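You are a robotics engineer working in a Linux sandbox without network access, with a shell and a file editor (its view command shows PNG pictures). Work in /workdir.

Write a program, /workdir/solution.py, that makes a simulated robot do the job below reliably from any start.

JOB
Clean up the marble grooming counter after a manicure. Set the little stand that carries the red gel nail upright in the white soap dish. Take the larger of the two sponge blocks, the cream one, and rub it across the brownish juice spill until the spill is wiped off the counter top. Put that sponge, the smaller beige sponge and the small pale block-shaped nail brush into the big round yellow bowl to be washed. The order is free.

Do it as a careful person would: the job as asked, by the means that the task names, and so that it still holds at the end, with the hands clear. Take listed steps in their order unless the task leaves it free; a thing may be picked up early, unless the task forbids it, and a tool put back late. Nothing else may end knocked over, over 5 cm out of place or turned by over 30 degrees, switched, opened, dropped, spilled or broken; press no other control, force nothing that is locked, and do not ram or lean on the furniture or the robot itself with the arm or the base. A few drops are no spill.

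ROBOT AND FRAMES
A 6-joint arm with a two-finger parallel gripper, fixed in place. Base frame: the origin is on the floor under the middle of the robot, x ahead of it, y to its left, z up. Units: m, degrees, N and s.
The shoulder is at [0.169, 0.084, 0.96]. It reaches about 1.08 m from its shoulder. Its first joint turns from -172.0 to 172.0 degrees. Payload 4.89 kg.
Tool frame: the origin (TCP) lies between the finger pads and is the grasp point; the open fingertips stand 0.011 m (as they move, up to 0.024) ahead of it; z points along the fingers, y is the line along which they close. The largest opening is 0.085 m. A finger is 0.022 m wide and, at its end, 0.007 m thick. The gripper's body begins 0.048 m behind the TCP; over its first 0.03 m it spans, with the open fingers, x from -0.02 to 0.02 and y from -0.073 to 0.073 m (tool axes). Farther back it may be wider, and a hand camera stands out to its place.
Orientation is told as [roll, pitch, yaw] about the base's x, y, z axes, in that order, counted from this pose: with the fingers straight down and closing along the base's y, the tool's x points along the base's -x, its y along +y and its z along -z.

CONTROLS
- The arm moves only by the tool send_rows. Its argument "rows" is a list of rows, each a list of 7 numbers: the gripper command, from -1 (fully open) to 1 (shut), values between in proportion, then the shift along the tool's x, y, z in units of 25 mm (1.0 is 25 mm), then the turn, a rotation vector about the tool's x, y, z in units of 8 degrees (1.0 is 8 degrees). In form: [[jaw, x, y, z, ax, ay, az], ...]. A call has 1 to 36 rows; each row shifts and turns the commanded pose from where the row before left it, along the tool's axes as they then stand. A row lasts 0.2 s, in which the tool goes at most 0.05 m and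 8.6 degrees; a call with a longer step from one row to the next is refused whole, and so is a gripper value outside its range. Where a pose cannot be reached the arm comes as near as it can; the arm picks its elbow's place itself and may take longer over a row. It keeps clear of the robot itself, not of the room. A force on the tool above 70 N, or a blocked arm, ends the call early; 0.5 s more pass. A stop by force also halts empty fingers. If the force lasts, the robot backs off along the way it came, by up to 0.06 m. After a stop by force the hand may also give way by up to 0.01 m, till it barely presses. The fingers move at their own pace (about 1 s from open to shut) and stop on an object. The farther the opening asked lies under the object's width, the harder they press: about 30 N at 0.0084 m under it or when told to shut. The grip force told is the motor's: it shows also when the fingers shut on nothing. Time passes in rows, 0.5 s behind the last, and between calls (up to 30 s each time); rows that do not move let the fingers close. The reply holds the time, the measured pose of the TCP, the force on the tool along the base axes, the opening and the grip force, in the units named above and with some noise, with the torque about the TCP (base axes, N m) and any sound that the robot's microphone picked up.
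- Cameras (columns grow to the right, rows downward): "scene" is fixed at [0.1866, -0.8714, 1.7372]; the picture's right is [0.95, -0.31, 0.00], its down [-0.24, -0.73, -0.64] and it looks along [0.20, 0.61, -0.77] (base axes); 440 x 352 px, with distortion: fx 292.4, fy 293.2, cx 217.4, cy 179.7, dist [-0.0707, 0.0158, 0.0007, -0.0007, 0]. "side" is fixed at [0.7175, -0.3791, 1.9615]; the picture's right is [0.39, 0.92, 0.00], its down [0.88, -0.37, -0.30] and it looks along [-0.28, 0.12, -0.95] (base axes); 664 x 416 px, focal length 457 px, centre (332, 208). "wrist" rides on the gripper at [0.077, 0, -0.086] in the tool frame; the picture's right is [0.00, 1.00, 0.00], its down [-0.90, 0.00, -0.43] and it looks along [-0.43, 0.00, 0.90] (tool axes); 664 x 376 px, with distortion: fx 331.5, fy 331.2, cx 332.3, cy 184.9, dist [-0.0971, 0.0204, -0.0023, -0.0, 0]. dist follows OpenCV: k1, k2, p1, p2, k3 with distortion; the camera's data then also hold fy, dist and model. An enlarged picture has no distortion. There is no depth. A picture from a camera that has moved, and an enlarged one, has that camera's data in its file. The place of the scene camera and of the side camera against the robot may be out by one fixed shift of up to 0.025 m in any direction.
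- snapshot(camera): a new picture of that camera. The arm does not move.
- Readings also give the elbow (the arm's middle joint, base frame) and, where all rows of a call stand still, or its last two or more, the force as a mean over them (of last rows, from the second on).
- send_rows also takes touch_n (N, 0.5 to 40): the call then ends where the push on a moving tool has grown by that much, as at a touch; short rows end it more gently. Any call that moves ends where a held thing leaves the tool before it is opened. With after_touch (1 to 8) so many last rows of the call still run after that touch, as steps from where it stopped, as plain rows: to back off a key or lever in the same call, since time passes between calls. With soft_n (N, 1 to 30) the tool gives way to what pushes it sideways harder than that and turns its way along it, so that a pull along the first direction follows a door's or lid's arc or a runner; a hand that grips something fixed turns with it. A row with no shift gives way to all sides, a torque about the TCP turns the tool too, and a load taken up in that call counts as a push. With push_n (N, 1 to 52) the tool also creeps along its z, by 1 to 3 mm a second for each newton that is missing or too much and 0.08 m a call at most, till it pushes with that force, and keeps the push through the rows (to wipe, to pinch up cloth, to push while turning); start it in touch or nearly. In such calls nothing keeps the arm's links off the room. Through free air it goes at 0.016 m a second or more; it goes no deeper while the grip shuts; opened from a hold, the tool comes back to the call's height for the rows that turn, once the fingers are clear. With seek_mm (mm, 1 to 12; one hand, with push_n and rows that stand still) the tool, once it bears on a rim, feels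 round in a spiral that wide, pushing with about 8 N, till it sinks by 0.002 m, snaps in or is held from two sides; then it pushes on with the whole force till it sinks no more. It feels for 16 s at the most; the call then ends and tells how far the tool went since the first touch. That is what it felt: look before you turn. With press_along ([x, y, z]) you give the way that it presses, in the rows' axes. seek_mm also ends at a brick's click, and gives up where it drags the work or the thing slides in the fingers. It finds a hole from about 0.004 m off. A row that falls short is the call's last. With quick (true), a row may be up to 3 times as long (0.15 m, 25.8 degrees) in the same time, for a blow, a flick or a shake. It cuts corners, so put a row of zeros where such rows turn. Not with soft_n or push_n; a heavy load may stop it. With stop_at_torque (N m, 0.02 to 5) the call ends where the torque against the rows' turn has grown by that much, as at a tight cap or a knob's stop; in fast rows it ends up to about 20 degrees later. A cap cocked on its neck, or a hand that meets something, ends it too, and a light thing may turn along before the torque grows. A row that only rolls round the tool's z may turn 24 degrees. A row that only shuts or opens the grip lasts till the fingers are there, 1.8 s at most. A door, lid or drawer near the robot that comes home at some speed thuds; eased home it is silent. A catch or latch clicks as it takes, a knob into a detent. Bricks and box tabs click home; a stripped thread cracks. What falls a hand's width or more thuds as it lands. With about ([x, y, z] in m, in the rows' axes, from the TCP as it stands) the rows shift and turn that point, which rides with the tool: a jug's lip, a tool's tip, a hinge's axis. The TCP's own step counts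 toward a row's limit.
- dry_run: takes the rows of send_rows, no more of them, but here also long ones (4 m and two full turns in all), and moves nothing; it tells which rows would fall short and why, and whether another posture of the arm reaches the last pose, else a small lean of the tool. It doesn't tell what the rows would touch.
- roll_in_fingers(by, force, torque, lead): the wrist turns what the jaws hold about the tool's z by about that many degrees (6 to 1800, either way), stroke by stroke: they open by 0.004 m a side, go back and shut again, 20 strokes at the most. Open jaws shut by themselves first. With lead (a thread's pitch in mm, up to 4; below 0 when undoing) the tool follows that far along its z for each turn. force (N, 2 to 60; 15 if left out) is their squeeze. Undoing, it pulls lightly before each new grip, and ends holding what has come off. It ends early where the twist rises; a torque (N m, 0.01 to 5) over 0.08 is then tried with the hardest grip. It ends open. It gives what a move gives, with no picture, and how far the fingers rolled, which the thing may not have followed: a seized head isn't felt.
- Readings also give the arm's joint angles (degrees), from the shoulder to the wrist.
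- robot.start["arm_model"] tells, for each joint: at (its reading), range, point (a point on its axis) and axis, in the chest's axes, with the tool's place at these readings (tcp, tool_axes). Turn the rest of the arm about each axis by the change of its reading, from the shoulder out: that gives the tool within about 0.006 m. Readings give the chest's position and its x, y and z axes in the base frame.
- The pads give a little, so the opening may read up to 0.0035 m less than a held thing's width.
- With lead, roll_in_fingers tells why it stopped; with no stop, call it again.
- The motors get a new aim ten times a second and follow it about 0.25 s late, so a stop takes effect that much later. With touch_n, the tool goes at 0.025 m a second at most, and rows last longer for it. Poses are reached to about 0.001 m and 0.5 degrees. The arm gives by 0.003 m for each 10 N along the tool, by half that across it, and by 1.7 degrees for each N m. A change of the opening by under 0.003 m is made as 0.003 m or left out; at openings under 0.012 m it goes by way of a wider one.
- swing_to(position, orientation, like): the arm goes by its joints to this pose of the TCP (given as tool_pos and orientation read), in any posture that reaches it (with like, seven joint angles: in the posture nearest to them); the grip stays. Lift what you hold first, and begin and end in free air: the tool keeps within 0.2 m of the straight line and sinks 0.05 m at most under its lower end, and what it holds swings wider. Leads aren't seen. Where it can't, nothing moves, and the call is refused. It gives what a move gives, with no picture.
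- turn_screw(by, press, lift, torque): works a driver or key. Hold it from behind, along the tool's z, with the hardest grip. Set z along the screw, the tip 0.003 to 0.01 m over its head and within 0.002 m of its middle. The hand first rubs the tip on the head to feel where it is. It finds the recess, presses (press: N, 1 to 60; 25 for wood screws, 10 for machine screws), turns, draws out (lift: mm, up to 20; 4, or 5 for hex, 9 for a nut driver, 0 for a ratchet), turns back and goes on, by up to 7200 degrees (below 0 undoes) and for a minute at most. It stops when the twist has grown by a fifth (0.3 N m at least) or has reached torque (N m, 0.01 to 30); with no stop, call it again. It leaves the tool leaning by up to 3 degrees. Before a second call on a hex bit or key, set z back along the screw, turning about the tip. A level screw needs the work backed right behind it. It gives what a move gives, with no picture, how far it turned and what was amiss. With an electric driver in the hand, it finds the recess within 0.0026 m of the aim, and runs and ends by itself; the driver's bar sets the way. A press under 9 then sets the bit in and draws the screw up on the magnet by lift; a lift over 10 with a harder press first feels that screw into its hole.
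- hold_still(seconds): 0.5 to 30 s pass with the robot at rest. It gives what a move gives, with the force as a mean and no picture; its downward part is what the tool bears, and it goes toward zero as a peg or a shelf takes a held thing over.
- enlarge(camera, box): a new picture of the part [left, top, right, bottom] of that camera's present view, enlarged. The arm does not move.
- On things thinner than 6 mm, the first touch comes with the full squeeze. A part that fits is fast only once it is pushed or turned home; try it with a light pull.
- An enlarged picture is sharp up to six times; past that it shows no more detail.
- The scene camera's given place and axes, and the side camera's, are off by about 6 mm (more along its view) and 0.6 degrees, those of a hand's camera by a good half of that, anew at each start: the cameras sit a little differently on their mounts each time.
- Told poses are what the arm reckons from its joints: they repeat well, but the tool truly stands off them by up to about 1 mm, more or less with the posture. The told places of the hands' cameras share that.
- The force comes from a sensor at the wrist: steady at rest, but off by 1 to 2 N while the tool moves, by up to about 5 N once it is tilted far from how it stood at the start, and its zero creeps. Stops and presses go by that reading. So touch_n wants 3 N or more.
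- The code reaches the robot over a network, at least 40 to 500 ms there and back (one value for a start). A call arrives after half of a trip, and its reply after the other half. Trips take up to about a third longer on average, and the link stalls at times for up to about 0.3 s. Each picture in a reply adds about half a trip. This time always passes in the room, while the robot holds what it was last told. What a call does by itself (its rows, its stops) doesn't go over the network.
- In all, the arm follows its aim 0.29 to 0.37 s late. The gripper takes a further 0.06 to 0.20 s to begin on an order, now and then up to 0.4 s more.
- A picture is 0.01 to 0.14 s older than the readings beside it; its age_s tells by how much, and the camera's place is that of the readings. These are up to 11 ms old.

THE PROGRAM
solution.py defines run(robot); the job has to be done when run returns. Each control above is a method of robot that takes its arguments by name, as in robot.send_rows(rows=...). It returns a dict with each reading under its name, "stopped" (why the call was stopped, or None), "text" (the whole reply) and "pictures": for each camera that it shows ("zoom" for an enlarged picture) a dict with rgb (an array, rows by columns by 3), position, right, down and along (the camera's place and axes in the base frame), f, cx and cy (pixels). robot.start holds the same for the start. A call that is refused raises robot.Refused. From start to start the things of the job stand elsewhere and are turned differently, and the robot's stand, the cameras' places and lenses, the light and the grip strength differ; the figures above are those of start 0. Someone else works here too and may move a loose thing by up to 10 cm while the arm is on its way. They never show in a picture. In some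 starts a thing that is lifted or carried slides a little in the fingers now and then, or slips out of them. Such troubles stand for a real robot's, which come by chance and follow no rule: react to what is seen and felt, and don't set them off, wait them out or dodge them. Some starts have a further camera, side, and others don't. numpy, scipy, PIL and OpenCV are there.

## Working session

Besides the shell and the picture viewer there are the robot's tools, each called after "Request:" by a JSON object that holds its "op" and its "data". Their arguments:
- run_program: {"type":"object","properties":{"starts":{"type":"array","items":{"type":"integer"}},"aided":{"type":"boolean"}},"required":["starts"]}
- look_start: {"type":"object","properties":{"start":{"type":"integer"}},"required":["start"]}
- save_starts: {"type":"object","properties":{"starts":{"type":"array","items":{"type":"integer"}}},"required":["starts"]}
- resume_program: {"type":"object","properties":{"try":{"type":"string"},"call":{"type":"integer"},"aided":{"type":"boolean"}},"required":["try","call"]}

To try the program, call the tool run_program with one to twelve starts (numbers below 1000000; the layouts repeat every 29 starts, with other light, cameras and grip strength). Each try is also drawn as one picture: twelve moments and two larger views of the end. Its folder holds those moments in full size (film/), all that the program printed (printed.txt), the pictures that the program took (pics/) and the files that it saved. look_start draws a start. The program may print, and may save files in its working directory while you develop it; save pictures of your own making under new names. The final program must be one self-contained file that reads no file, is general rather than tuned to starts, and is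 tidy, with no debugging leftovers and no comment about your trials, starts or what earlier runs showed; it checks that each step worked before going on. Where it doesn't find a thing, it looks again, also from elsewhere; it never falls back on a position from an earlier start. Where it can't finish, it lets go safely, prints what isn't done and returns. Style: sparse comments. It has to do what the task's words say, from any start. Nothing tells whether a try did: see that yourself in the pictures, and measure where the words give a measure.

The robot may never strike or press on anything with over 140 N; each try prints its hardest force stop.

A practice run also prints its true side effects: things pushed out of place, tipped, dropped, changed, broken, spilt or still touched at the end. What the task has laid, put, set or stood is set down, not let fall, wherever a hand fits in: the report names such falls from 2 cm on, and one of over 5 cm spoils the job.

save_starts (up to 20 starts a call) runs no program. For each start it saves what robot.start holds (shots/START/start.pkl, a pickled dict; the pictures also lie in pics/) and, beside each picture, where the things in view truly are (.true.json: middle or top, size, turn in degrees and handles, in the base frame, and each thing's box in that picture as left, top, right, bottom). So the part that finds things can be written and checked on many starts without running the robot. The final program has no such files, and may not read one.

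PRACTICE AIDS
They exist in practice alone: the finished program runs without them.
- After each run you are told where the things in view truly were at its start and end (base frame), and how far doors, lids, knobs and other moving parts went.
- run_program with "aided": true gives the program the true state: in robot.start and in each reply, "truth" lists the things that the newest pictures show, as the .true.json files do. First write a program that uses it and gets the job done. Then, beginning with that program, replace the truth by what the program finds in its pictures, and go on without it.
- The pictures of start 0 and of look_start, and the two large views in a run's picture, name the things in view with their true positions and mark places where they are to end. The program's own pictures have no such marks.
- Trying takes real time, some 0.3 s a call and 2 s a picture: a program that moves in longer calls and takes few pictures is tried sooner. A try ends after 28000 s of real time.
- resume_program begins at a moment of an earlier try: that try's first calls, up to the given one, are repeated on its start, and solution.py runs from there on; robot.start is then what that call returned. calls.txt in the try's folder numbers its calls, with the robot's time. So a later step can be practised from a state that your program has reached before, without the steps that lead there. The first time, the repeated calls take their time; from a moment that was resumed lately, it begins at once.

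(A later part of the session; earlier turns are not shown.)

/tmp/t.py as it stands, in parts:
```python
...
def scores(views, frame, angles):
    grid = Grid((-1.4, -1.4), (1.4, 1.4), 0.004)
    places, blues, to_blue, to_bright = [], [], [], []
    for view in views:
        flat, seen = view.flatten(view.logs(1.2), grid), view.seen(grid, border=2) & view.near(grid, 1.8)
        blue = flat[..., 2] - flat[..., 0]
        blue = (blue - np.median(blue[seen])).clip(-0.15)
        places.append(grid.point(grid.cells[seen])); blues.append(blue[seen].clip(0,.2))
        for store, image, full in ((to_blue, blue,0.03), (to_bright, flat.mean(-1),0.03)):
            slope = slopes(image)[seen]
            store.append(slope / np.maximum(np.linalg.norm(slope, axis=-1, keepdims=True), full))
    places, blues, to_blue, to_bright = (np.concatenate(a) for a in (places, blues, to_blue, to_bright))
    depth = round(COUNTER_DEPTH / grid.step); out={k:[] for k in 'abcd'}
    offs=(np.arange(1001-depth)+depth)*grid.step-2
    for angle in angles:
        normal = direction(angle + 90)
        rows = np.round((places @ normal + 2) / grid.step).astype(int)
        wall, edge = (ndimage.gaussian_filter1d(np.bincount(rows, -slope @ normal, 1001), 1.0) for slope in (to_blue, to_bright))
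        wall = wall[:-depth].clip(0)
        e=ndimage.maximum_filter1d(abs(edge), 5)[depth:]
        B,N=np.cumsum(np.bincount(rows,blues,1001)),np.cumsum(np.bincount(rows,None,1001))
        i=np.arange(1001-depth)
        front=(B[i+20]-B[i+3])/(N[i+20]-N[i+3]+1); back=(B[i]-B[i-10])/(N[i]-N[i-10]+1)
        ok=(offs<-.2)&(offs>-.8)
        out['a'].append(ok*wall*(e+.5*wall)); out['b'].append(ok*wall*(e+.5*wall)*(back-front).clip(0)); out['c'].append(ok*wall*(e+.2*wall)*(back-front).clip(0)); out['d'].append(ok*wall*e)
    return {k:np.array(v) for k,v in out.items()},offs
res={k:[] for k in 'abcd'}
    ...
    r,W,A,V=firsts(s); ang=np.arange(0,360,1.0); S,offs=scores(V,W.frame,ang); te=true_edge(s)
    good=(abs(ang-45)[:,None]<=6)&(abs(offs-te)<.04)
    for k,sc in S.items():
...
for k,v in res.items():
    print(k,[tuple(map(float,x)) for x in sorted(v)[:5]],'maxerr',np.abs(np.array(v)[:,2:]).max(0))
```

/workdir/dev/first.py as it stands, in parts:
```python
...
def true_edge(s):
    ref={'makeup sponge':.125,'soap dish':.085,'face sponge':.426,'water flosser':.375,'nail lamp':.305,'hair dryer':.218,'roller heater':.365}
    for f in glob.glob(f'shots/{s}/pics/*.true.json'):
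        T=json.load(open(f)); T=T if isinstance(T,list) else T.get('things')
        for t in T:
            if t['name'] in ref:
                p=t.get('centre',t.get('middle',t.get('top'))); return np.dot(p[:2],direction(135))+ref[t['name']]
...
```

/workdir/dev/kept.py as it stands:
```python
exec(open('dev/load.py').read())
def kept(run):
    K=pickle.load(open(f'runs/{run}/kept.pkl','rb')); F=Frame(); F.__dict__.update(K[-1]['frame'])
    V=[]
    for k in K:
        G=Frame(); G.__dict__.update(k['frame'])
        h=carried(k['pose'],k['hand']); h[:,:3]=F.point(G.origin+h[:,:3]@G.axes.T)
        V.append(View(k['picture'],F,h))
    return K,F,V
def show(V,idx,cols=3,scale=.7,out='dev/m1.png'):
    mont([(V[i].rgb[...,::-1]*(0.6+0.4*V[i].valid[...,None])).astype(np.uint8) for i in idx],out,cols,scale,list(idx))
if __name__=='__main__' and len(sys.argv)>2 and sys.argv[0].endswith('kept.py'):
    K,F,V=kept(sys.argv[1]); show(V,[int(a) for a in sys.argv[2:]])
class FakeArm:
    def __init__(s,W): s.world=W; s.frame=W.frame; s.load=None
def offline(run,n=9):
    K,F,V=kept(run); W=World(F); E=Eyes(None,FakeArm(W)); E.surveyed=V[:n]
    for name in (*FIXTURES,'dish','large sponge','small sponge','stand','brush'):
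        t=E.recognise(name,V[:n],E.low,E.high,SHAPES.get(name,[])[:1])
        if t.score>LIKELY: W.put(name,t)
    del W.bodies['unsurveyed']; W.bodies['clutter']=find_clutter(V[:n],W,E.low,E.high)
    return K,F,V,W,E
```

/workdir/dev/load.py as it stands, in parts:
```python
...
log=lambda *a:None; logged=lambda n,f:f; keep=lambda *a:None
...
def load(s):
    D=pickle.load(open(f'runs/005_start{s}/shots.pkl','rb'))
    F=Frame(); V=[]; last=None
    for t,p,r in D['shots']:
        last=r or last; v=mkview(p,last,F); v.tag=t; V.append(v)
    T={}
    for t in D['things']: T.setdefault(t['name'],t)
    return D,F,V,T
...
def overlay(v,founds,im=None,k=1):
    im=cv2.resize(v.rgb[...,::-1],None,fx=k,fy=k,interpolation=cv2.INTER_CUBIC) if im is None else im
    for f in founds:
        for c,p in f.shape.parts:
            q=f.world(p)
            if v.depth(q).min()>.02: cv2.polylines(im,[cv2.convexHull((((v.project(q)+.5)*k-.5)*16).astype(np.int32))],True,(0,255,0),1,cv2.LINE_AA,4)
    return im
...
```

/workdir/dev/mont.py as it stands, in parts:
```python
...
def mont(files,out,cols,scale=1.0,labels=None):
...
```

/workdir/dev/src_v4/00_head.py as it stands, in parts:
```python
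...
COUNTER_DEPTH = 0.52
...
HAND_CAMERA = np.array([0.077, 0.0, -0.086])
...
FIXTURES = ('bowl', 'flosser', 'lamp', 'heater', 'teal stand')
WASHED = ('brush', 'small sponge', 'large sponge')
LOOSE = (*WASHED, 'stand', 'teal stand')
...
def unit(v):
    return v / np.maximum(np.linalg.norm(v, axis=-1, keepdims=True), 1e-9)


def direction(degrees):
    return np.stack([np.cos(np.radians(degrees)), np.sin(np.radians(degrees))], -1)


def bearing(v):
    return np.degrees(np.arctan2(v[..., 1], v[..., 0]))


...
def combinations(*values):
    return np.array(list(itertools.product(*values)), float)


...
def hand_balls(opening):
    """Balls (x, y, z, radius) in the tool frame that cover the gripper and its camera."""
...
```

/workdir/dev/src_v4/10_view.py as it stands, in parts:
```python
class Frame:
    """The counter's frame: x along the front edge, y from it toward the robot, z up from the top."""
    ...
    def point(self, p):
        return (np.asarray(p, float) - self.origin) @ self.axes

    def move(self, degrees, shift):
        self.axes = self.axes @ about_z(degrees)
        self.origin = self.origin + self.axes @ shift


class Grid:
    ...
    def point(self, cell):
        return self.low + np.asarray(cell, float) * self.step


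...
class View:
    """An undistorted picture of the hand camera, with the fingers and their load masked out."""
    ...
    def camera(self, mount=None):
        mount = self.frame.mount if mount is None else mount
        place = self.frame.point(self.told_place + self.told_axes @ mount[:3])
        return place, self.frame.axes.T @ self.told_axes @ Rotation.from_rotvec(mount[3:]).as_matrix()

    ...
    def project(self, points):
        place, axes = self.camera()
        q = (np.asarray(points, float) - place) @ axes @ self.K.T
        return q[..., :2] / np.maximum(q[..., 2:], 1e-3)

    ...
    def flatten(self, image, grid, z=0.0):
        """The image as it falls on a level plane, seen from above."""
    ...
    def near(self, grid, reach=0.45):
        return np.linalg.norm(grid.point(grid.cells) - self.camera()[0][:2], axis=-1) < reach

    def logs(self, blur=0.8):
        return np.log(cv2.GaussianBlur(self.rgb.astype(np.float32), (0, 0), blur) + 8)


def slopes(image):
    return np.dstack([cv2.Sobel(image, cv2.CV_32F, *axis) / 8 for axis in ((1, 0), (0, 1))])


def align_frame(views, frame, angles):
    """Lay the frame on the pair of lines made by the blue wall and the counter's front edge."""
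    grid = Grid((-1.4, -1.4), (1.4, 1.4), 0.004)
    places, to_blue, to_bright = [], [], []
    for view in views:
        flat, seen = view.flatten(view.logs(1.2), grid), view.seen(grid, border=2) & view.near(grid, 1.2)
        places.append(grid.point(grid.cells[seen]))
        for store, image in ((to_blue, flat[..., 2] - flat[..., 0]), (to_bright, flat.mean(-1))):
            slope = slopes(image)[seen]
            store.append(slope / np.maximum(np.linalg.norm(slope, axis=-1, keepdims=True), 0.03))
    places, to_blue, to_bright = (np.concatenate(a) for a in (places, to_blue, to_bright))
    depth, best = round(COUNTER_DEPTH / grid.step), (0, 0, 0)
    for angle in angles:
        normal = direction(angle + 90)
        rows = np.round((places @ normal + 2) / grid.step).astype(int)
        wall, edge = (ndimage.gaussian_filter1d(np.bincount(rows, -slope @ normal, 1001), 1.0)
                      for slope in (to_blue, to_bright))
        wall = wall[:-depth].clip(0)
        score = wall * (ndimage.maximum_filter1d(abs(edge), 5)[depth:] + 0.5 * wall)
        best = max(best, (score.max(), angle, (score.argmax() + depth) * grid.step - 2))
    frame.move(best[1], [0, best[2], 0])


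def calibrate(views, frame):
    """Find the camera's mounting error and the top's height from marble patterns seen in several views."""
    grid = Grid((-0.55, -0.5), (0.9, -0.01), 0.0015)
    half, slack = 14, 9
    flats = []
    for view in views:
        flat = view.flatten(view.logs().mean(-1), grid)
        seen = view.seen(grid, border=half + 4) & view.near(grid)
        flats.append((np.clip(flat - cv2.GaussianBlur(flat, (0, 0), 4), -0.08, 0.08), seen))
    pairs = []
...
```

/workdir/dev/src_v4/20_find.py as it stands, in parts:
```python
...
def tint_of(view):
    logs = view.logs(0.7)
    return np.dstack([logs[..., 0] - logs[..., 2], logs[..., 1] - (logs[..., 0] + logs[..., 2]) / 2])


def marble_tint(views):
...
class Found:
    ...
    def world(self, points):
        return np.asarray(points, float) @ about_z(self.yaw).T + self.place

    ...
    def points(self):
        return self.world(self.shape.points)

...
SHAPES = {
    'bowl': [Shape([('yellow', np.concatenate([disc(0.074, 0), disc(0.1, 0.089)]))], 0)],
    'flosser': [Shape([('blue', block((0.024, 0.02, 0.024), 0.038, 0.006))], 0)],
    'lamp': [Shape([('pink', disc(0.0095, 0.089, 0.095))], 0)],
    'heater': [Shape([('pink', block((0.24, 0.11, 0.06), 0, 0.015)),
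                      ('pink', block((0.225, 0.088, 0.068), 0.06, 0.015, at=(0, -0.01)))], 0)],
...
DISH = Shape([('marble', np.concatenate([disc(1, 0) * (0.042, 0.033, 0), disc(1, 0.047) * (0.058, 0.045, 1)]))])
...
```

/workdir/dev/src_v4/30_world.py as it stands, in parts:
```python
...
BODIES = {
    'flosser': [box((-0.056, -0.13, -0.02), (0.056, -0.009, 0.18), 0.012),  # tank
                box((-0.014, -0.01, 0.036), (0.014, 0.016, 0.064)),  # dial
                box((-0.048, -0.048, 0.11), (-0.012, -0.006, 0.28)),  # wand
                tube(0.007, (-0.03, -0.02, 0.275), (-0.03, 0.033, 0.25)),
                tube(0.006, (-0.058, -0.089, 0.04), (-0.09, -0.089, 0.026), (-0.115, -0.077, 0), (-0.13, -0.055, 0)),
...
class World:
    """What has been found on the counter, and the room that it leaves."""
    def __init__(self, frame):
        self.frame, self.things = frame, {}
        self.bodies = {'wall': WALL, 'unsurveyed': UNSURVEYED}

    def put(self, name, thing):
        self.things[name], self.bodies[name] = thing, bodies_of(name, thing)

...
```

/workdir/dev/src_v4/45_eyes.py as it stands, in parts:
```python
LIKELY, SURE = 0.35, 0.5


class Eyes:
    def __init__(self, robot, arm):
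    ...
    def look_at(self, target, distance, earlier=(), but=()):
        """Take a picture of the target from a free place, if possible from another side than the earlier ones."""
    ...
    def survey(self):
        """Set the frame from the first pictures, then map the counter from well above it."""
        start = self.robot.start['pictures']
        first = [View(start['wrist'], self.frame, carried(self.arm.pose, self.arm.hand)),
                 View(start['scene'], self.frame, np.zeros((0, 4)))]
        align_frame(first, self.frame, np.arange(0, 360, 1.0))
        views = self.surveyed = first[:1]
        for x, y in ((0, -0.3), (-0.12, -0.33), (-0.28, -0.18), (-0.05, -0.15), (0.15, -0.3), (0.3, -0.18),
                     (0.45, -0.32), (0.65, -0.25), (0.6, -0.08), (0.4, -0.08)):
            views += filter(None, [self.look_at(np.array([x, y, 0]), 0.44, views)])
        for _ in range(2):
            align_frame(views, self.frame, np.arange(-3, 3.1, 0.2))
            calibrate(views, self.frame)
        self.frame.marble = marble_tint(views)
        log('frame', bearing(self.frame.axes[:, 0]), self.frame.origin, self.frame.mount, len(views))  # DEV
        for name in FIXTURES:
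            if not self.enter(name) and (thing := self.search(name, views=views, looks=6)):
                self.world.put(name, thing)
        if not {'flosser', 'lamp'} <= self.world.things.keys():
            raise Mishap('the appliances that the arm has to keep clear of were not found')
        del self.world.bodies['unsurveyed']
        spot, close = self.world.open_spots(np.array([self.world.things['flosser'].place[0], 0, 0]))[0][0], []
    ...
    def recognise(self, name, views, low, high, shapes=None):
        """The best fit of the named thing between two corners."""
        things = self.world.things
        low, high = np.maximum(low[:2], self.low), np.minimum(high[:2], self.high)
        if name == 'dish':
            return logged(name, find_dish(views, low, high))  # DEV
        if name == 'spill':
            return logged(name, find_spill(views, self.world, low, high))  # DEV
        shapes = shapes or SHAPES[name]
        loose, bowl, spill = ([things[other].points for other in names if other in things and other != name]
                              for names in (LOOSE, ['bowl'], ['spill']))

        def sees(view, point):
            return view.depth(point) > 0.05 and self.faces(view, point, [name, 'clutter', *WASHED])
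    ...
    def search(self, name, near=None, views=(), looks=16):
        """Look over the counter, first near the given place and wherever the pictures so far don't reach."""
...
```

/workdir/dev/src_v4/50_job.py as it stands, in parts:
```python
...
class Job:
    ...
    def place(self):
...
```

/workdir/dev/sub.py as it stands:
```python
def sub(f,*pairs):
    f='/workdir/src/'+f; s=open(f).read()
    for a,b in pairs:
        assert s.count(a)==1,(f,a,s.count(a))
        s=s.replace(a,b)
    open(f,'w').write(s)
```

```bash
cd /workdir; python - <<'E'
s=open('/tmp/t.py').read()
s=s.replace("store.append(slope / np.maximum(np.linalg.norm(slope, axis=-1, keepdims=True), full))","store.append(slope / np.maximum(np.linalg.norm(slope, axis=-1, keepdims=True), full)/np.linalg.norm(np.pad(places[-1],((0,0),(0,1)))-view.camera()[0],axis=1,keepdims=True)**PW)")
s=s.replace("abs(offs-te)<.04","abs(offs-te)<.085").replace("res={k","PW=float(os.environ['PW'])\nres={k")
s=s.replace("'maxerr',","'n>3cm',(np.abs(np.array(v)[:,3])>.03).sum(),'maxerr',")
open('/tmp/t.py','w').write(s)
E
(PW=0 python /tmp/t.py > /tmp/o0) & PW=2 python /tmp/t.py > /tmp/o2; wait; cat /tmp/o0 /tmp/o2
```

```text
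a [(1.54, 85.0, 0.0, 0.007), (1.63, 20.0, -1.0, -0.044), (1.75, 7.0, 0.0, -0.013), (1.98, 49.0, 0.0, -0.004), (1.99, 55.0, 0.0, -0.057)] n>3cm 8 maxerr [2.    0.062]
b [(1.28, 49.0, 0.0, -0.056), (2.23, 315.0, 0.0, -0.018), (2.45, 20.0, -3.0, -0.044), (3.02, 27.0, -1.0, -0.041), (3.2, 55.0, 0.0, -0.057)] n>3cm 12 maxerr [3.    0.062]
c [(1.55, 49.0, 0.0, -0.056), (1.95, 315.0, 0.0, -0.018), (2.42, 20.0, -3.0, -0.044), (3.01, 55.0, 0.0, -0.057), (3.31, 143.0, -3.0, -0.033)] n>3cm 11 maxerr [3.    0.062]
d [(1.56, 315.0, 0.0, 0.014), (1.69, 20.0, 0.0, -0.012), (1.75, 325.0, 0.0, -0.017), (2.06, 55.0, 0.0, -0.057), (2.11, 307.0, 0.0, -0.034)] n>3cm 8 maxerr [1.    0.058]
a [(1.06, 85.0, 1.0, -0.005), (1.58, 56.0, -1.0, 0.035), (2.17, 301.0, -1.0, -0.037), (2.31, 114.0, -1.0, 0.003), (2.33, 27.0, 0.0, -0.009)] n>3cm 2 maxerr [2.    0.037]
b [(1.41, 49.0, -1.0, -0.008), (2.29, 55.0, 0.0, -0.057), (2.68, 114.0, -2.0, -0.005), (2.7, 20.0, -3.0, -0.028), (2.71, 56.0, -1.0, -0.001)] n>3cm 2 maxerr [3.    0.057]
c [(1.5, 49.0, -1.0, -0.008), (2.31, 55.0, 0.0, -0.057), (2.68, 114.0, -1.0, -0.013), (2.72, 56.0, -2.0, 0.011), (2.73, 20.0, 1.0, -0.0)] n>3cm 2 maxerr [2.    0.057]
d [(1.31, 85.0, 1.0, -0.005), (1.74, 56.0, -1.0, 0.035), (2.33, 301.0, 1.0, 0.003), (2.47, 114.0, -1.0, 0.003), (2.48, 27.0, 0.0, -0.009)] n>3cm 1 maxerr [1.    0.035]
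```

```bash
cd /workdir; python - <<'E'
s=open('/tmp/t.py').read()
a=s.index("        out['a'].append"); b=s.index("    return {k")
s=s[:a]+"        rg=(back-front).clip(0)\n        out['a'].append(ok*wall*e*(rg+.02)); out['b'].append(ok*wall*(e+.1*wall)*(rg+.02)); out['c'].append(ok*wall*(e+.1*wall)*(rg+.05)); out['d'].append(ok*wall*(e+.1*wall)*(.2-front)**2)\n"+s[b:]
open('/tmp/t.py','w').write(s)
E
(PW=1 python /tmp/t.py > /tmp/o0) & PW=2 python /tmp/t.py > /tmp/o2; wait; cat /tmp/o0 /tmp/o2
```

```text
a [(1.85, 49.0, -1.0, -0.008), (2.61, 20.0, -1.0, -0.044), (2.87, 55.0, 0.0, -0.057), (3.01, 143.0, 0.0, -0.009), (3.02, 27.0, 0.0, -0.009)] n>3cm 6 maxerr [2.    0.058]
b [(1.68, 49.0, -1.0, -0.008), (2.63, 20.0, -1.0, -0.044), (2.83, 55.0, 0.0, -0.057), (2.95, 143.0, 0.0, -0.009), (2.96, 27.0, 0.0, -0.009)] n>3cm 6 maxerr [2.    0.058]
c [(2.02, 49.0, -1.0, -0.008), (2.55, 55.0, 0.0, -0.057), (2.6, 20.0, 1.0, -0.0), (3.04, 143.0, 0.0, -0.009), (3.07, 85.0, -1.0, 0.019)] n>3cm 5 maxerr [2.    0.058]
d [(1.26, 85.0, -1.0, 0.019), (2.32, 7.0, 0.0, -0.013), (2.37, 326.0, 0.0, 0.011), (2.52, 55.0, 0.0, -0.005), (2.57, 323.0, 0.0, 0.01)] n>3cm 2 maxerr [2.    0.035]
a [(1.86, 49.0, -1.0, -0.008), (2.19, 55.0, 0.0, -0.057), (2.3, 56.0, -2.0, 0.011), (2.59, 114.0, -1.0, -0.013), (2.7, 23.0, 0.0, -0.027)] n>3cm 2 maxerr [2.    0.057]
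b [(1.88, 49.0, -1.0, -0.008), (2.19, 55.0, 0.0, -0.057), (2.32, 56.0, -2.0, 0.011), (2.55, 114.0, -1.0, -0.013), (2.77, 23.0, -1.0, 0.001)] n>3cm 2 maxerr [2.    0.057]
c [(2.02, 56.0, 0.0, 0.027), (2.28, 49.0, -1.0, -0.008), (2.41, 114.0, -1.0, -0.013), (2.46, 85.0, 1.0, -0.005), (2.67, 23.0, 0.0, 0.013)] n>3cm 1 maxerr [2.    0.037]
d [(1.16, 85.0, 1.0, -0.005), (1.96, 7.0, 0.0, -0.013), (2.22, 27.0, 0.0, -0.009), (2.24, 301.0, 1.0, 0.003), (2.28, 56.0, -1.0, 0.035)] n>3cm 1 maxerr [2.    0.035]
```

```bash
cd /workdir; cat > /tmp/p.py <<'E'
exec(open('dev/sub.py').read())
s=open('src/10_view.py').read()
a=s.index("def align_frame("); b=s.index("def calibrate(")
s=s[:a]+'''def align_frame(views, frame, angles):
    """Lay the frame on the lines made by the blue wall and the counter's front edge. Returns how far it moved."""
    grid, samples = Grid((-1.4, -1.4), (1.4, 1.4), 0.004), []
    for view in views:
        flat, seen = view.flatten(view.logs(1.2), grid), view.seen(grid, border=2) & view.near(grid, 1.8)
        places, blue = grid.point(grid.cells[seen]), flat[..., 2] - flat[..., 0]
        blue = (blue - np.median(blue[seen])).clip(-0.15)
        squares = ((np.pad(places, ((0, 0), (0, 1))) - view.camera()[0]) ** 2).sum(1, keepdims=True)
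        rises = [slopes(image)[seen] for image in (blue, flat.mean(-1))]
        rises = [rise / np.maximum(np.linalg.norm(rise, axis=-1, keepdims=True), 0.03) / squares for rise in rises]
        samples.append((places, blue[seen].clip(0, 0.2), *rises))
    places, blue, to_blue, to_bright = map(np.concatenate, zip(*samples))
    depth, best = round(COUNTER_DEPTH / grid.step), (0, 0, 0)
    walls = np.arange(10, 1001 - depth)
    offsets = (walls + depth) * grid.step - 2
    for angle in angles:
        normal = direction(angle + 90)
        rows = np.round((places @ normal + 2) / grid.step).astype(int)
        wall, edge = (ndimage.gaussian_filter1d(np.bincount(rows, -rise @ normal, 1001), 1.0)
                      for rise in (to_blue, to_bright))
        wall, edge = wall[walls].clip(0), ndimage.maximum_filter1d(abs(edge), 5)[walls + depth]
        total, count = (np.bincount(rows, weights, 1001).cumsum() for weights in (blue, None))
        behind, before = ((total[walls + b] - total[walls + a]) / (count[walls + b] - count[walls + a] + 1)
                          for a, b in ((-10, 0), (3, 20)))
        robot_off = frame.point(np.zeros(3))[:2] @ normal - offsets
        score = wall * (edge + 0.1 * wall) * (0.05 + (behind - before).clip(0)) * (abs(robot_off - 0.5) < 0.3)
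        best = max(best, (score.max(), angle, offsets[score.argmax()]))
    frame.move(best[1], [0, best[2], 0])
    return abs(best[2])


'''+s[b:]
open('src/10_view.py','w').write(s)
sub('45_eyes.py',
("""        for x, y in ((0, -0.3), (-0.12, -0.33), (-0.28, -0.18), (-0.05, -0.15), (0.15, -0.3), (0.3, -0.18),
                     (0.45, -0.32), (0.65, -0.25), (0.6, -0.08), (0.4, -0.08)):
            views += filter(None, [self.look_at(np.array([x, y, 0]), 0.44, views)])
        for _ in range(2):
            align_frame(views, self.frame, np.arange(-3, 3.1, 0.2))
            calibrate(views, self.frame)
""","""        for _ in range(3):
            for x, y in SWEEP:
                views += filter(None, [self.look_at(np.array([x, y, 0]), 0.44, views)])
            if align_frame(views, self.frame, np.arange(-5, 5.1, 0.2)) < 0.08:
                break
        calibrate(views, self.frame)
        align_frame(views, self.frame, np.arange(-3, 3.1, 0.2))
        calibrate(views, self.frame)
"""),
("LIKELY, SURE = 0.35, 0.5\n","""LIKELY, SURE = 0.35, 0.5
SWEEP = ((0, -0.3), (-0.12, -0.33), (-0.28, -0.18), (-0.05, -0.15), (0.15, -0.3), (0.3, -0.18), (0.45, -0.32),
         (0.65, -0.25), (0.6, -0.08), (0.4, -0.08))
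"""),
("""        if name == 'dish':
""","""        if name in BODIES:  # the appliances stand along the wall
            high[1] = min(high[1], 0.3 - COUNTER_DEPTH)
        if (low >= high).any():
            return Found(DISH, np.zeros(3), 0, -1)
        if name == 'dish':
"""))
E
python /tmp/p.py; python dev/first.py | awk '{d=$5-$7; if (d<0) d=-d; if (d>0.03|| $3<43 || $3>47) print}'
cat > /tmp/t.py <<'E'
import sys; sys.argv=['x']
exec(open('dev/kept.py').read())
exec(open('dev/first.py').read().split('\n',1)[1])
for run in ['019_start%d'%s for s in (35,36,37,40,42,43,45,47)]+['021_start22','021_start27']:
    K,F,V=kept(run); s=int(run.split('start')[1])%29; o=F.origin@F.axes[:,1]; a=bearing(F.axes[:,0])
    m=align_frame(V[:10],F,np.arange(-5,5.1,.2))
    print(run,'old %.1f %.4f'%(a,o-true_edge(s)),'new %.1f %.4f'%(bearing(F.axes[:,0]),F.origin@F.axes[:,1]-true_edge(s)))
E
python /tmp/t.py
```

```text
301 ang 44 edge -0.512 true -0.475 [0.4382, -0.1231, 1.3042] [0.0, 0.0, 0.0] [-0.22 -0.45  1.62] ['side']
307 ang 45 edge -0.456 true -0.426 [0.4709, 0.0558, 1.2669] [-0.1, 0.0, 0.1] [-0.1  -0.58  1.69] ['side']
019_start35 old 45.0 -0.0053 new 45.0 -0.0053
019_start36 old 45.0 -0.0047 new 45.0 -0.0047
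019_start37 old 45.2 -0.0046 new 45.2 -0.0046
019_start40 old 45.2 -0.0050 new 45.2 -0.0050
019_start42 old 45.2 -0.0049 new 45.2 -0.0049
019_start43 old 45.2 -0.0053 new 45.2 -0.0053
019_start45 old 45.0 -0.0032 new 45.0 -0.0032
019_start47 old 45.0 -0.0036 new 45.0 -0.0036
021_start22 old 45.0 -0.0010 new 44.8 -0.0010
021_start27 old 44.8 -0.0090 new 45.0 -0.0090
```

```bash
cd /workdir; cat > dev/pics.py <<'E'
exec(open('dev/first.py').read())
def runviews(run,width=.04):
    s=int(run.split('start')[1])%29; F=Frame(); F.move(45,[0,true_edge(s),0]); V={}
    for f in sorted(glob.glob(f'runs/{run}/pics/*_wrist.json')):
        p=json.load(open(f)); p['rgb']=cv2.imread(f[:-4]+'png')[...,::-1]
        C=np.column_stack([p[k] for k in ('right','down','along')]); M=np.column_stack([[0,1,0],unit(np.array([-.9,0,-.43])),unit(np.array([-.43,0,.9]))])
        T=C@M.T; tcp=np.array(p['position'])-T@HAND_CAMERA
        h=hand_balls(width); h[:,:3]=F.point(tcp+h[:,:3]@T.T)
        v=View(p,F,h); v.tcp=F.point(tcp); V[int(os.path.basename(f)[:3])]=v
    F.marble=marble_tint(list(V.values())[:11])
    return F,V
def showv(V,idx,cols=3,scale=.7): mont([V[i].rgb[...,::-1].copy() for i in idx],'dev/m1.png',cols,scale,list(idx))
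E
cat > /tmp/t.py <<'E'
import sys; sys.argv=['x']
exec(open('dev/pics.py').read())
for s in (20,24,22):
    F,V=runviews(f'020_start{s}'); print(s,[(k,tuple(map(float,v.tcp.round(2)))) for k,v in list(V.items())[15:24]])
    print(open(f'runs/020_start{s}/calls.txt').read().replace(' s ',' ').split('\n')[50:68])
ks=list(V); print([(k,tuple(map(float,V[k].tcp.round(2)))) for k in ks[-14:]])
showv(V,ks[17:20]+ks[-9:])
E
python /tmp/t.py
```

```text
20 [(54, (0.03, -0.15, 0.15)), (58, (0.02, -0.16, 0.15)), (63, (0.02, -0.15, 0.1)), (76, (0.04, -0.15, 0.15)), (80, (0.02, -0.16, 0.15)), (86, (0.02, -0.15, 0.09)), (97, (0.46, -0.1, 0.14)), (105, (0.45, -0.1, 0.16)), (109, (0.47, -0.14, 0.15))]
['51 99.0 send_rows', '52 99.1 dry_run', '53 99.2 snapshot', '54 100.9 send_rows', '55 105.1 send_rows', '56 106.4 send_rows', '57 108.0 send_rows', '58 110.5 send_rows', '59 111.5 dry_run', '60 113.0 send_rows', '61 113.2 dry_run', '62 114.4 send_rows', '63 114.5 snapshot', '64 115.7 dry_run', '65 118.8 send_rows', '66 118.9 snapshot', '67 122.2 send_rows', '68 122.4 dry_run']
24 [(54, (-0.41, -0.09, 0.24)), (59, (0.54, -0.41, 0.23)), (62, (0.32, -0.4, 0.24)), (66, (0.08, -0.4, 0.24)), (69, (0.51, -0.23, 0.25)), (73, (0.44, -0.26, 0.15)), (76, (0.44, -0.22, 0.14)), (80, (0.04, -0.2, 0.15)), (84, (0.04, -0.2, 0.15))]
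['51 103.7 send_rows', '52 103.9 snapshot', '53 104.3 dry_run', '54 106.8 send_rows', '55 107.0 snapshot', '56 107.4 dry_run', '57 111.5 send_rows', '58 111.7 snapshot', '59 113.1 dry_run', '60 115.0 send_rows', '61 115.1 snapshot', '62 115.9 dry_run', '63 118.5 send_rows', '64 118.6 snapshot', '65 120.2 dry_run', '66 124.0 send_rows', '67 124.1 snapshot', '68 125.0 dry_run']
22 [(54, (0.11, -0.05, 0.15)), (57, (0.15, -0.08, 0.14)), (64, (0.1, -0.06, 0.1)), (76, (0.28, -0.09, 0.15)), (80, (0.25, -0.05, 0.14)), (83, (0.25, -0.01, 0.24)), (86, (0.19, -0.07, 0.24)), (90, (0.33, -0.01, 0.24)), (93, (0.18, -0.19, 0.25))]
['51 101.7 send_rows', '52 101.9 dry_run', '53 102.0 snapshot', '54 103.7 send_rows', '55 107.8 send_rows', '56 109.2 send_rows', '57 110.7 send_rows', '58 113.3 send_rows', '59 114.4 dry_run', '60 116.4 send_rows', '61 116.6 dry_run', '62 117.8 send_rows', '63 118.0 snapshot', '64 118.3 dry_run', '65 120.5 send_rows', '66 120.7 snapshot', '67 121.2 dry_run', '68 123.0 send_rows']
[(301, (0.49, -0.16, 0.21)), (304, (-0.19, -0.08, 0.21)), (307, (-0.18, -0.08, 0.21)), (311, (0.28, -0.09, 0.15)), (314, (0.23, -0.09, 0.14)), (317, (0.22, -0.05, 0.24)), (320, (0.38, -0.2, 0.14)), (323, (0.38, -0.2, 0.14)), (326, (0.25, -0.13, 0.24)), (330, (0.45, -0.08, 0.25)), (333, (0.46, -0.18, 0.15)), (336, (0.46, -0.18, 0.15)), (339, (-0.17, -0.09, 0.15)), (342, (-0.14, -0.1, 0.14))]
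```

View /workdir/dev/m1.png

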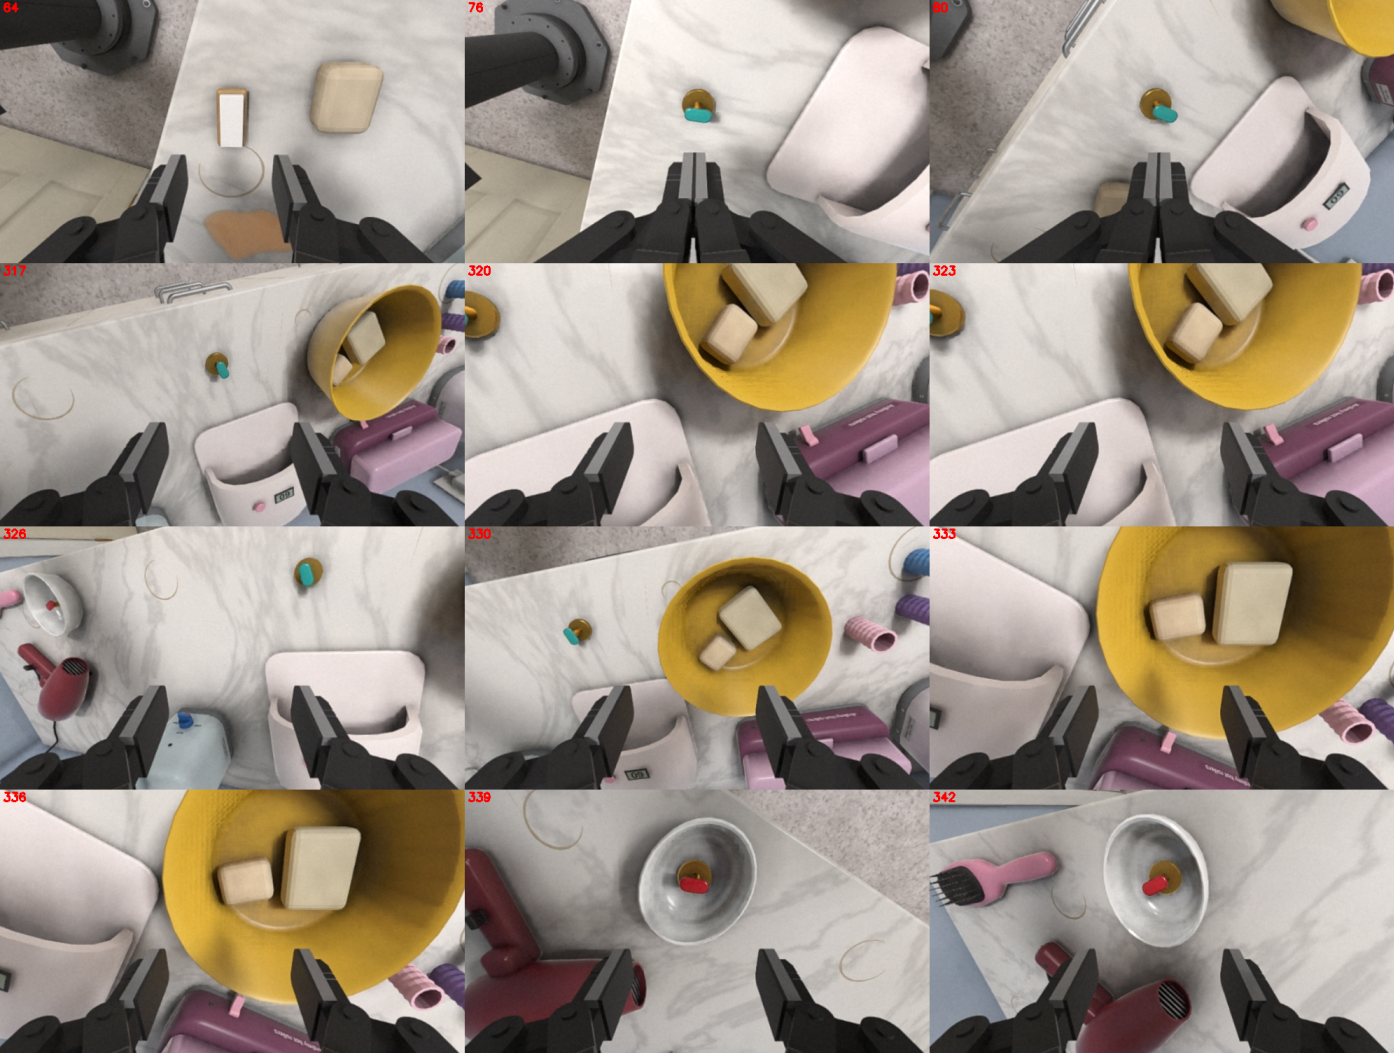

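```bash
cd /workdir; for f in $(grep -l 'slipped' runs/0{10,11,12,17,18,19}*/log.txt); do echo == $f; grep -B5 -A7 'slipped' $f | grep -v 'pic \|moved' | cut -c1-150; done; cat > /tmp/t.py <<'E'
import sys; sys.argv=['x']
exec(open('dev/pics.py').read())
for s,name in ((20,'brush'),(24,'brush'),(22,'stand')):
    F,V=runviews(f'020_start{s}',0.02); W=World(F); E=Eyes(None,type('A',(),dict(world=W,frame=F))); del W.bodies['unsurveyed']
    ks=list(V); ks={20:ks[15:21],24:ks[22:34],22:ks[46:62]}[s]
    for k in ks:
        t=E.recognise(name,[V[k]],V[k].tcp-.2,V[k].tcp+.2)
        print(s,k,V[k].tcp.round(2),name,SHAPES[name].index(t.shape) if t.shape in SHAPES[name] else '-','%.2f'%t.score,t.place.round(3),t.yaw)
E
python /tmp/t.py
```

```text
== runs/010_start9/log.txt
  195   see 17 stand 0 0.79 [ 0.452 -0.098  0.   ] 130
  201 down False [-0.0006 -0.0002  0.0002 -0.1    -0.1     0.2   ] rise 0
  203 grip 0.0128 29.8
  210 stop stopped in row 18: the held thing left the tool; the commanded pose is now the measured one
  210 MISHAP stand it slipped out of the fingers [ -0.0821  -0.0834   0.1073  -1.8    -30.3     -0.4   ] 0 16
  212   see 18 stand 1 0.28 [-0.159 -0.235  0.   ] 26
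  217   see 19 stand 0 0.79 [ 0.015 -0.087  0.   ] -6
  217 grasp stand [   0.0149   -0.0867    0.0352 -186.        0.        0.    ] w 0.0132 0.0352 room 0.03 0
  225   see 20 stand 0 0.85 [ 0.013 -0.087  0.   ] -6
== runs/018_start29/log.txt
  119 stop stopped in row 17: the force on the tool changed by as much as was asked; the commanded pose now lies on the row's line, as far along as th
  119 down True [-0.0001 -0.0006 -0.0035  0.      0.      0.    ] rise -0.0002879
  123 grip 0.024 37.8
  128 stop stopped in row 4: the held thing left the tool; the commanded pose is now the measured one
  128 MISHAP brush it slipped out of the fingers [   0.0714   -0.059     0.1386 -171.        0.1      -0.4   ] 0 30.5
  130   see 17 brush 0 0.90 [ 0.052 -0.052  0.   ] 5
  136   see 18 brush 0 0.86 [ 0.052 -0.052  0.   ] 5
  136 grasp brush [   0.0522   -0.0524    0.0249 -175.        0.        0.    ] w 0.024 0.046 room 0.02488 0
  144   see 19 brush 0 0.91 [ 0.052 -0.052  0.   ] 5
20 54 [ 0.03 -0.15  0.15] brush 0 0.82 [ 0.023 -0.15   0.   ] 61.0
20 58 [ 0.02 -0.16  0.15] brush 0 0.90 [ 0.023 -0.155  0.   ] 60.0
20 63 [ 0.02 -0.15  0.1 ] brush 0 0.92 [ 0.022 -0.156  0.   ] 60.0
20 76 [ 0.04 -0.15  0.15] brush 0 0.89 [ 0.018 -0.155  0.   ] 45.0
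20 80 [ 0.02 -0.16  0.15] brush 0 0.83 [ 0.021 -0.152  0.   ] 47.0
20 86 [ 0.02 -0.15  0.09] brush 0 0.92 [ 0.018 -0.156  0.   ] 46.0
24 80 [ 0.04 -0.2   0.15] brush 0 0.89 [ 0.044 -0.198  0.   ] 163.0
24 84 [ 0.04 -0.2   0.15] brush 0 0.84 [ 0.041 -0.196  0.   ] 163.0
24 90 [ 0.04 -0.2   0.09] brush 0 0.91 [ 0.043 -0.198  0.   ] 163.0
24 102 [ 0.07 -0.19  0.15] brush 0 0.89 [ 0.046 -0.194  0.   ] 149.0
24 105 [ 0.07 -0.17  0.15] brush 0 0.90 [ 0.045 -0.192  0.   ] 149.0
24 111 [ 0.04 -0.19  0.1 ] brush 0 0.91 [ 0.045 -0.195  0.   ] 149.0
24 121 [ 0.46 -0.17  0.14] brush 2 0.36 [ 0.397 -0.174  0.   ] 353.0
24 128 [ 0.45 -0.17  0.16] brush 2 0.57 [ 0.401 -0.167  0.   ] 295.0
24 131 [ 0.45 -0.12  0.15] brush 0 0.02 [ 0.308 -0.254  0.   ] 57.0
24 135 [ 0.09 -0.12  0.16] brush 1 0.41 [-0.07  -0.124  0.   ] -4.0
24 138 [ 0.06 -0.09  0.15] brush 1 0.59 [-0.052 -0.093  0.   ] 129.0
24 144 [ 0.1  -0.12  0.1 ] brush 0 0.02 [-0.05  -0.152  0.   ] 34.0
22 186 [ 0.47 -0.16  0.16] stand 0 -1.00 [0. 0. 0.] 0
22 189 [ 0.48 -0.16  0.16] stand 0 -1.00 [0. 0. 0.] 0
22 193 [ 0.5  -0.24  0.15] stand 0 0.74 [ 0.485 -0.24   0.   ] 113.0
22 196 [ 0.49 -0.23  0.15] stand 0 0.85 [ 0.49  -0.242  0.   ] 108.0
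22 201 [ 0.48 -0.26  0.1 ] stand 0 0.78 [ 0.489 -0.242  0.   ] 108.0
22 212 [-0.06 -0.09  0.15] stand 1 0.52 [ 0.027 -0.098  0.   ] 13.0
22 215 [ 0.05 -0.08  0.14] stand 0 0.87 [ 0.011 -0.102  0.   ] 29.0
22 220 [ 0.01 -0.1   0.1 ] stand 0 0.89 [ 0.015 -0.097  0.   ] 28.0
22 229 [-0.18 -0.08  0.11] stand 2 0.55 [-0.23  -0.098  0.   ] 193.0
22 236 [-0.19 -0.09  0.15] stand 0 0.90 [-0.18  -0.083  0.   ] 23.0
22 239 [-0.22 -0.06  0.14] stand 0 0.85 [-0.18  -0.084  0.   ] 20.0
22 242 [-0.06 -0.07  0.17] stand 0 0.80 [-0.184 -0.083  0.   ] 20.0
22 245 [-0.01 -0.12  0.19] stand 0 -1.00 [0. 0. 0.] 0
22 248 [-0.12 -0.37  0.18] stand 1 0.03 [-0.255 -0.228  0.   ] 315.0
22 252 [-0.11 -0.38  0.18] stand 0 -1.00 [0. 0. 0.] 0
22 258 [-0.1  -0.42  0.1 ] stand 0 -1.00 [0. 0. 0.] 0
```

```bash
cd /workdir; cat > /tmp/t.py <<'E'
import sys; sys.argv=['x']
exec(open('dev/pics.py').read())
F,V=runviews('020_start22',0.065); W=World(F); E=Eyes(None,type('A',(),dict(world=W,frame=F))); ks=list(V)
calibrate([V[k] for k in ks[:15]],F); del W.bodies['unsurveyed']
W.put('bowl',E.recognise('bowl',[V[k] for k in ks[:15]],E.low,E.high)); b=W.things['bowl'].place
for n in ('large sponge','small sponge'):
    t=E.recognise(n,[V[333],V[336]],b-.1,b+.1); W.put(n,t); print(n,t.score,t.place,t.yaw)
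ims=[]
for drop in (None,'small sponge'):
  if drop: W.things[drop].place[:2]+=(.012,.012)
  for vs in ([330],[333],[333,336]):
    t=E.recognise('brush',[V[k] for k in vs],b-.12,b+.12); print(vs,'%.2f'%t.score,t.place,t.yaw,t.shape.key)
    ims.append(overlay(V[vs[-1]],[t,W.things['small sponge']]))
mont(ims,'dev/m1.png',3,.7,list(range(6)))
E
python /tmp/t.py; grep -h 'see .* brush p' runs/01[789]*/log.txt | awk '{print $6,$9}' | sort | awk '{printf "%s(%s ", $1,$2}'
```

```text
large sponge 0.9013805985450745 [ 0.522  -0.1162  0.004 ] 120.0
small sponge 0.8206477761268616 [ 0.4626 -0.1529  0.034 ] 44.0
[330] 0.65 [ 0.4823 -0.1497  0.004 ] 133.0 pale
[333] 0.00 [ 0.5058 -0.1307  0.062 ] 17.0 pale
[333, 336] 0.00 [ 0.4943 -0.1247  0.034 ] 120.0 pale
[330] 0.08 [ 0.4748 -0.1567  0.034 ] 35.0 pale
[333] 0.86 [ 0.4598 -0.1702  0.004 ] 127.0 pale
[333, 336] 0.86 [ 0.4598 -0.1702  0.004 ] 128.0 pale
0.73(-0.169 0.74(-0.155 0.75(-0.168 0.76(-0.091 0.76(-0.093 0.76(-0.095 0.76(-0.096 0.76(-0.096 0.76(-0.097 0.76(-0.098 0.76(-0.107 0.76(-0.126 0.77(-0.092 0.77(-0.094 0.77(-0.096 0.77(-0.096 0.77(-0.097 0.77(-0.099 0.77(-0.1 0.77(-0.125 0.77(-0.141 0.78(-0.091 0.78(-0.091 0.78(-0.098 0.78(-0.099 0.78(-0.14 0.79(-0.087 0.79(-0.098 0.79(-0.099 0.79(-0.104 0.79(-0.132 0.80(-0.108 0.80(-0.141 0.80(-0.144 0.80(-0.153 0.80(-0.156 0.81(-0.126 0.81(-0.126 0.81(-0.134 0.81(-0.139 0.82(-0.087 0.83(-0.133 0.83(-0.145 0.84(-0.105 0.84(-0.133 0.84(-0.157 0.88(-0.133 0.88(-0.134 
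```

View /workdir/dev/m1.png

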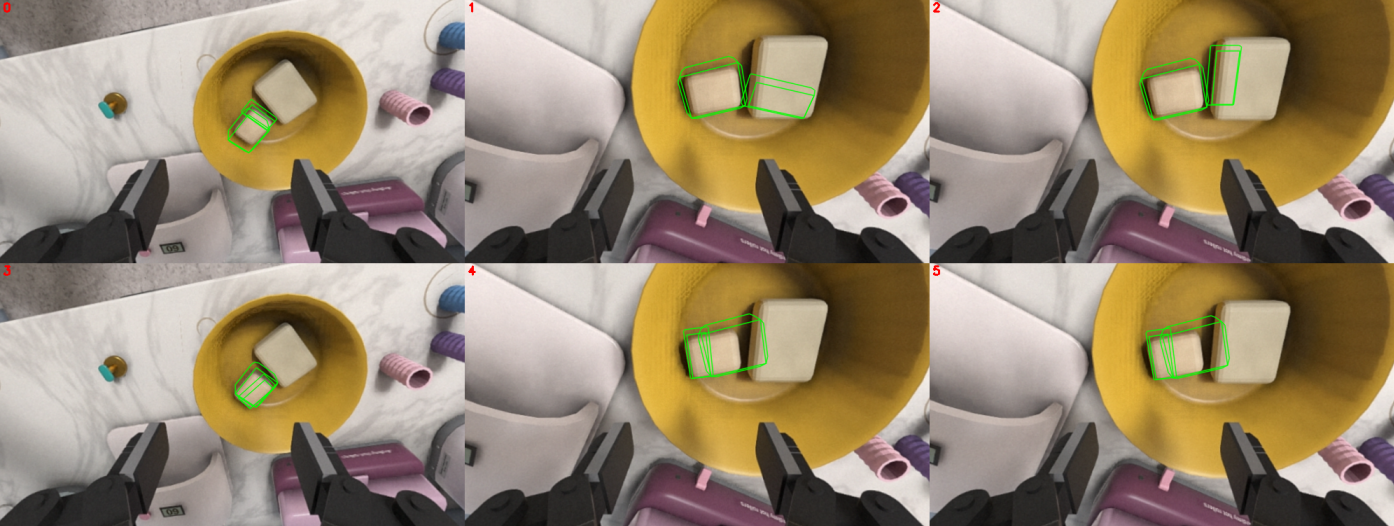

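```bash
cd /workdir; cat > /tmp/t.py <<'E'
import sys,re; sys.argv=['x']
exec(open('dev/kept.py').read())
import os
for run in sorted(os.path.basename(r) for r in glob.glob('runs/01[789]_*')):
    K,F,V=kept(run); out={}
    for l in open(f'runs/{run}/log.txt'):
        m=re.search(r'see (\d+) (brush|small sponge|large sponge) p ([\d.]+) \[(.*)\] (-?\d+)',l)
        if m and float(m[3])>.7:
            v=V[int(m[1])]; p=np.array(m[4].split(),float); sh=SHAPES[m[2]][0]; f=Found(sh,p,float(m[5]),1)
            pts=f.world(combinations(np.linspace(-.012,.012,5),(-.004,0,.004),[sh.points[:,2].max()]))
            px=v.project(pts).round().astype(int); t=(tint_of(v)-F.marble)[px[:,1].clip(0,375),px[:,0].clip(0,663)]
            out[m[2]]=np.median(t,0).round(2)
    print(run,*[f'{k[:5]} {v[0]:.2f} {v[1]:.2f} |' for k,v in out.items()])
E
python /tmp/t.py
```

```text
017_start15 brush 0.02 0.01 | small 0.24 0.03 | large 0.21 0.05 |
017_start16 brush 0.02 0.00 | small 0.24 0.03 | large 0.19 0.05 |
017_start17 brush -0.01 0.03 | small 0.25 0.04 | large 0.26 0.06 |
017_start18 brush 0.03 0.00 | small 0.22 0.04 | large 0.16 0.04 |
017_start19 brush -0.08 0.01 | small 0.22 0.03 | large 0.19 0.05 |
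017_start31 brush -0.12 0.00 | small 0.22 0.03 | large 0.21 0.05 |
017_start33 brush 0.01 0.00 | small 0.22 0.03 | large 0.19 0.05 |
017_start8 brush 0.04 0.01 | small 0.23 0.03 | large 0.20 0.05 |
018_start15 brush 0.03 0.01 | small 0.23 0.03 | large 0.21 0.05 |
018_start29 brush 0.02 0.01 | small 0.23 0.03 | large 0.21 0.05 |
018_start32 brush -0.00 0.01 | small 0.24 0.04 | large 0.20 0.05 |
018_start34 brush -0.02 0.03 | small 0.24 0.04 | large 0.26 0.06 |
018_start35 brush -0.01 0.01 | small 0.22 0.04 | large 0.22 0.06 |
018_start38 brush 0.02 0.01 | small 0.22 0.03 | large 0.20 0.05 |
018_start39 brush 0.03 0.01 | small 0.22 0.03 | large 0.19 0.05 |
018_start41 brush 0.02 0.00 | small 0.21 0.03 | large 0.20 0.05 |
019_start35 brush -0.00 0.01 | small 0.23 0.04 | large 0.21 0.06 |
019_start36 brush 0.02 0.01 | small 0.24 0.04 | large 0.20 0.05 |
019_start37 brush 0.01 0.02 | small 0.24 0.04 | large 0.19 0.05 |
019_start40 brush 0.00 -0.02 | small 0.23 0.03 | large 0.18 0.05 |
019_start42 brush 0.00 0.00 | small 0.23 0.04 | large 0.19 0.05 |
019_start43 brush 0.01 0.00 | small 0.22 0.03 | large 0.21 0.05 |
019_start45 brush 0.01 0.00 | small 0.24 0.03 | large 0.20 0.05 |
019_start47 brush 0.03 0.01 | small 0.26 0.04 | large 0.20 0.05 |
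```

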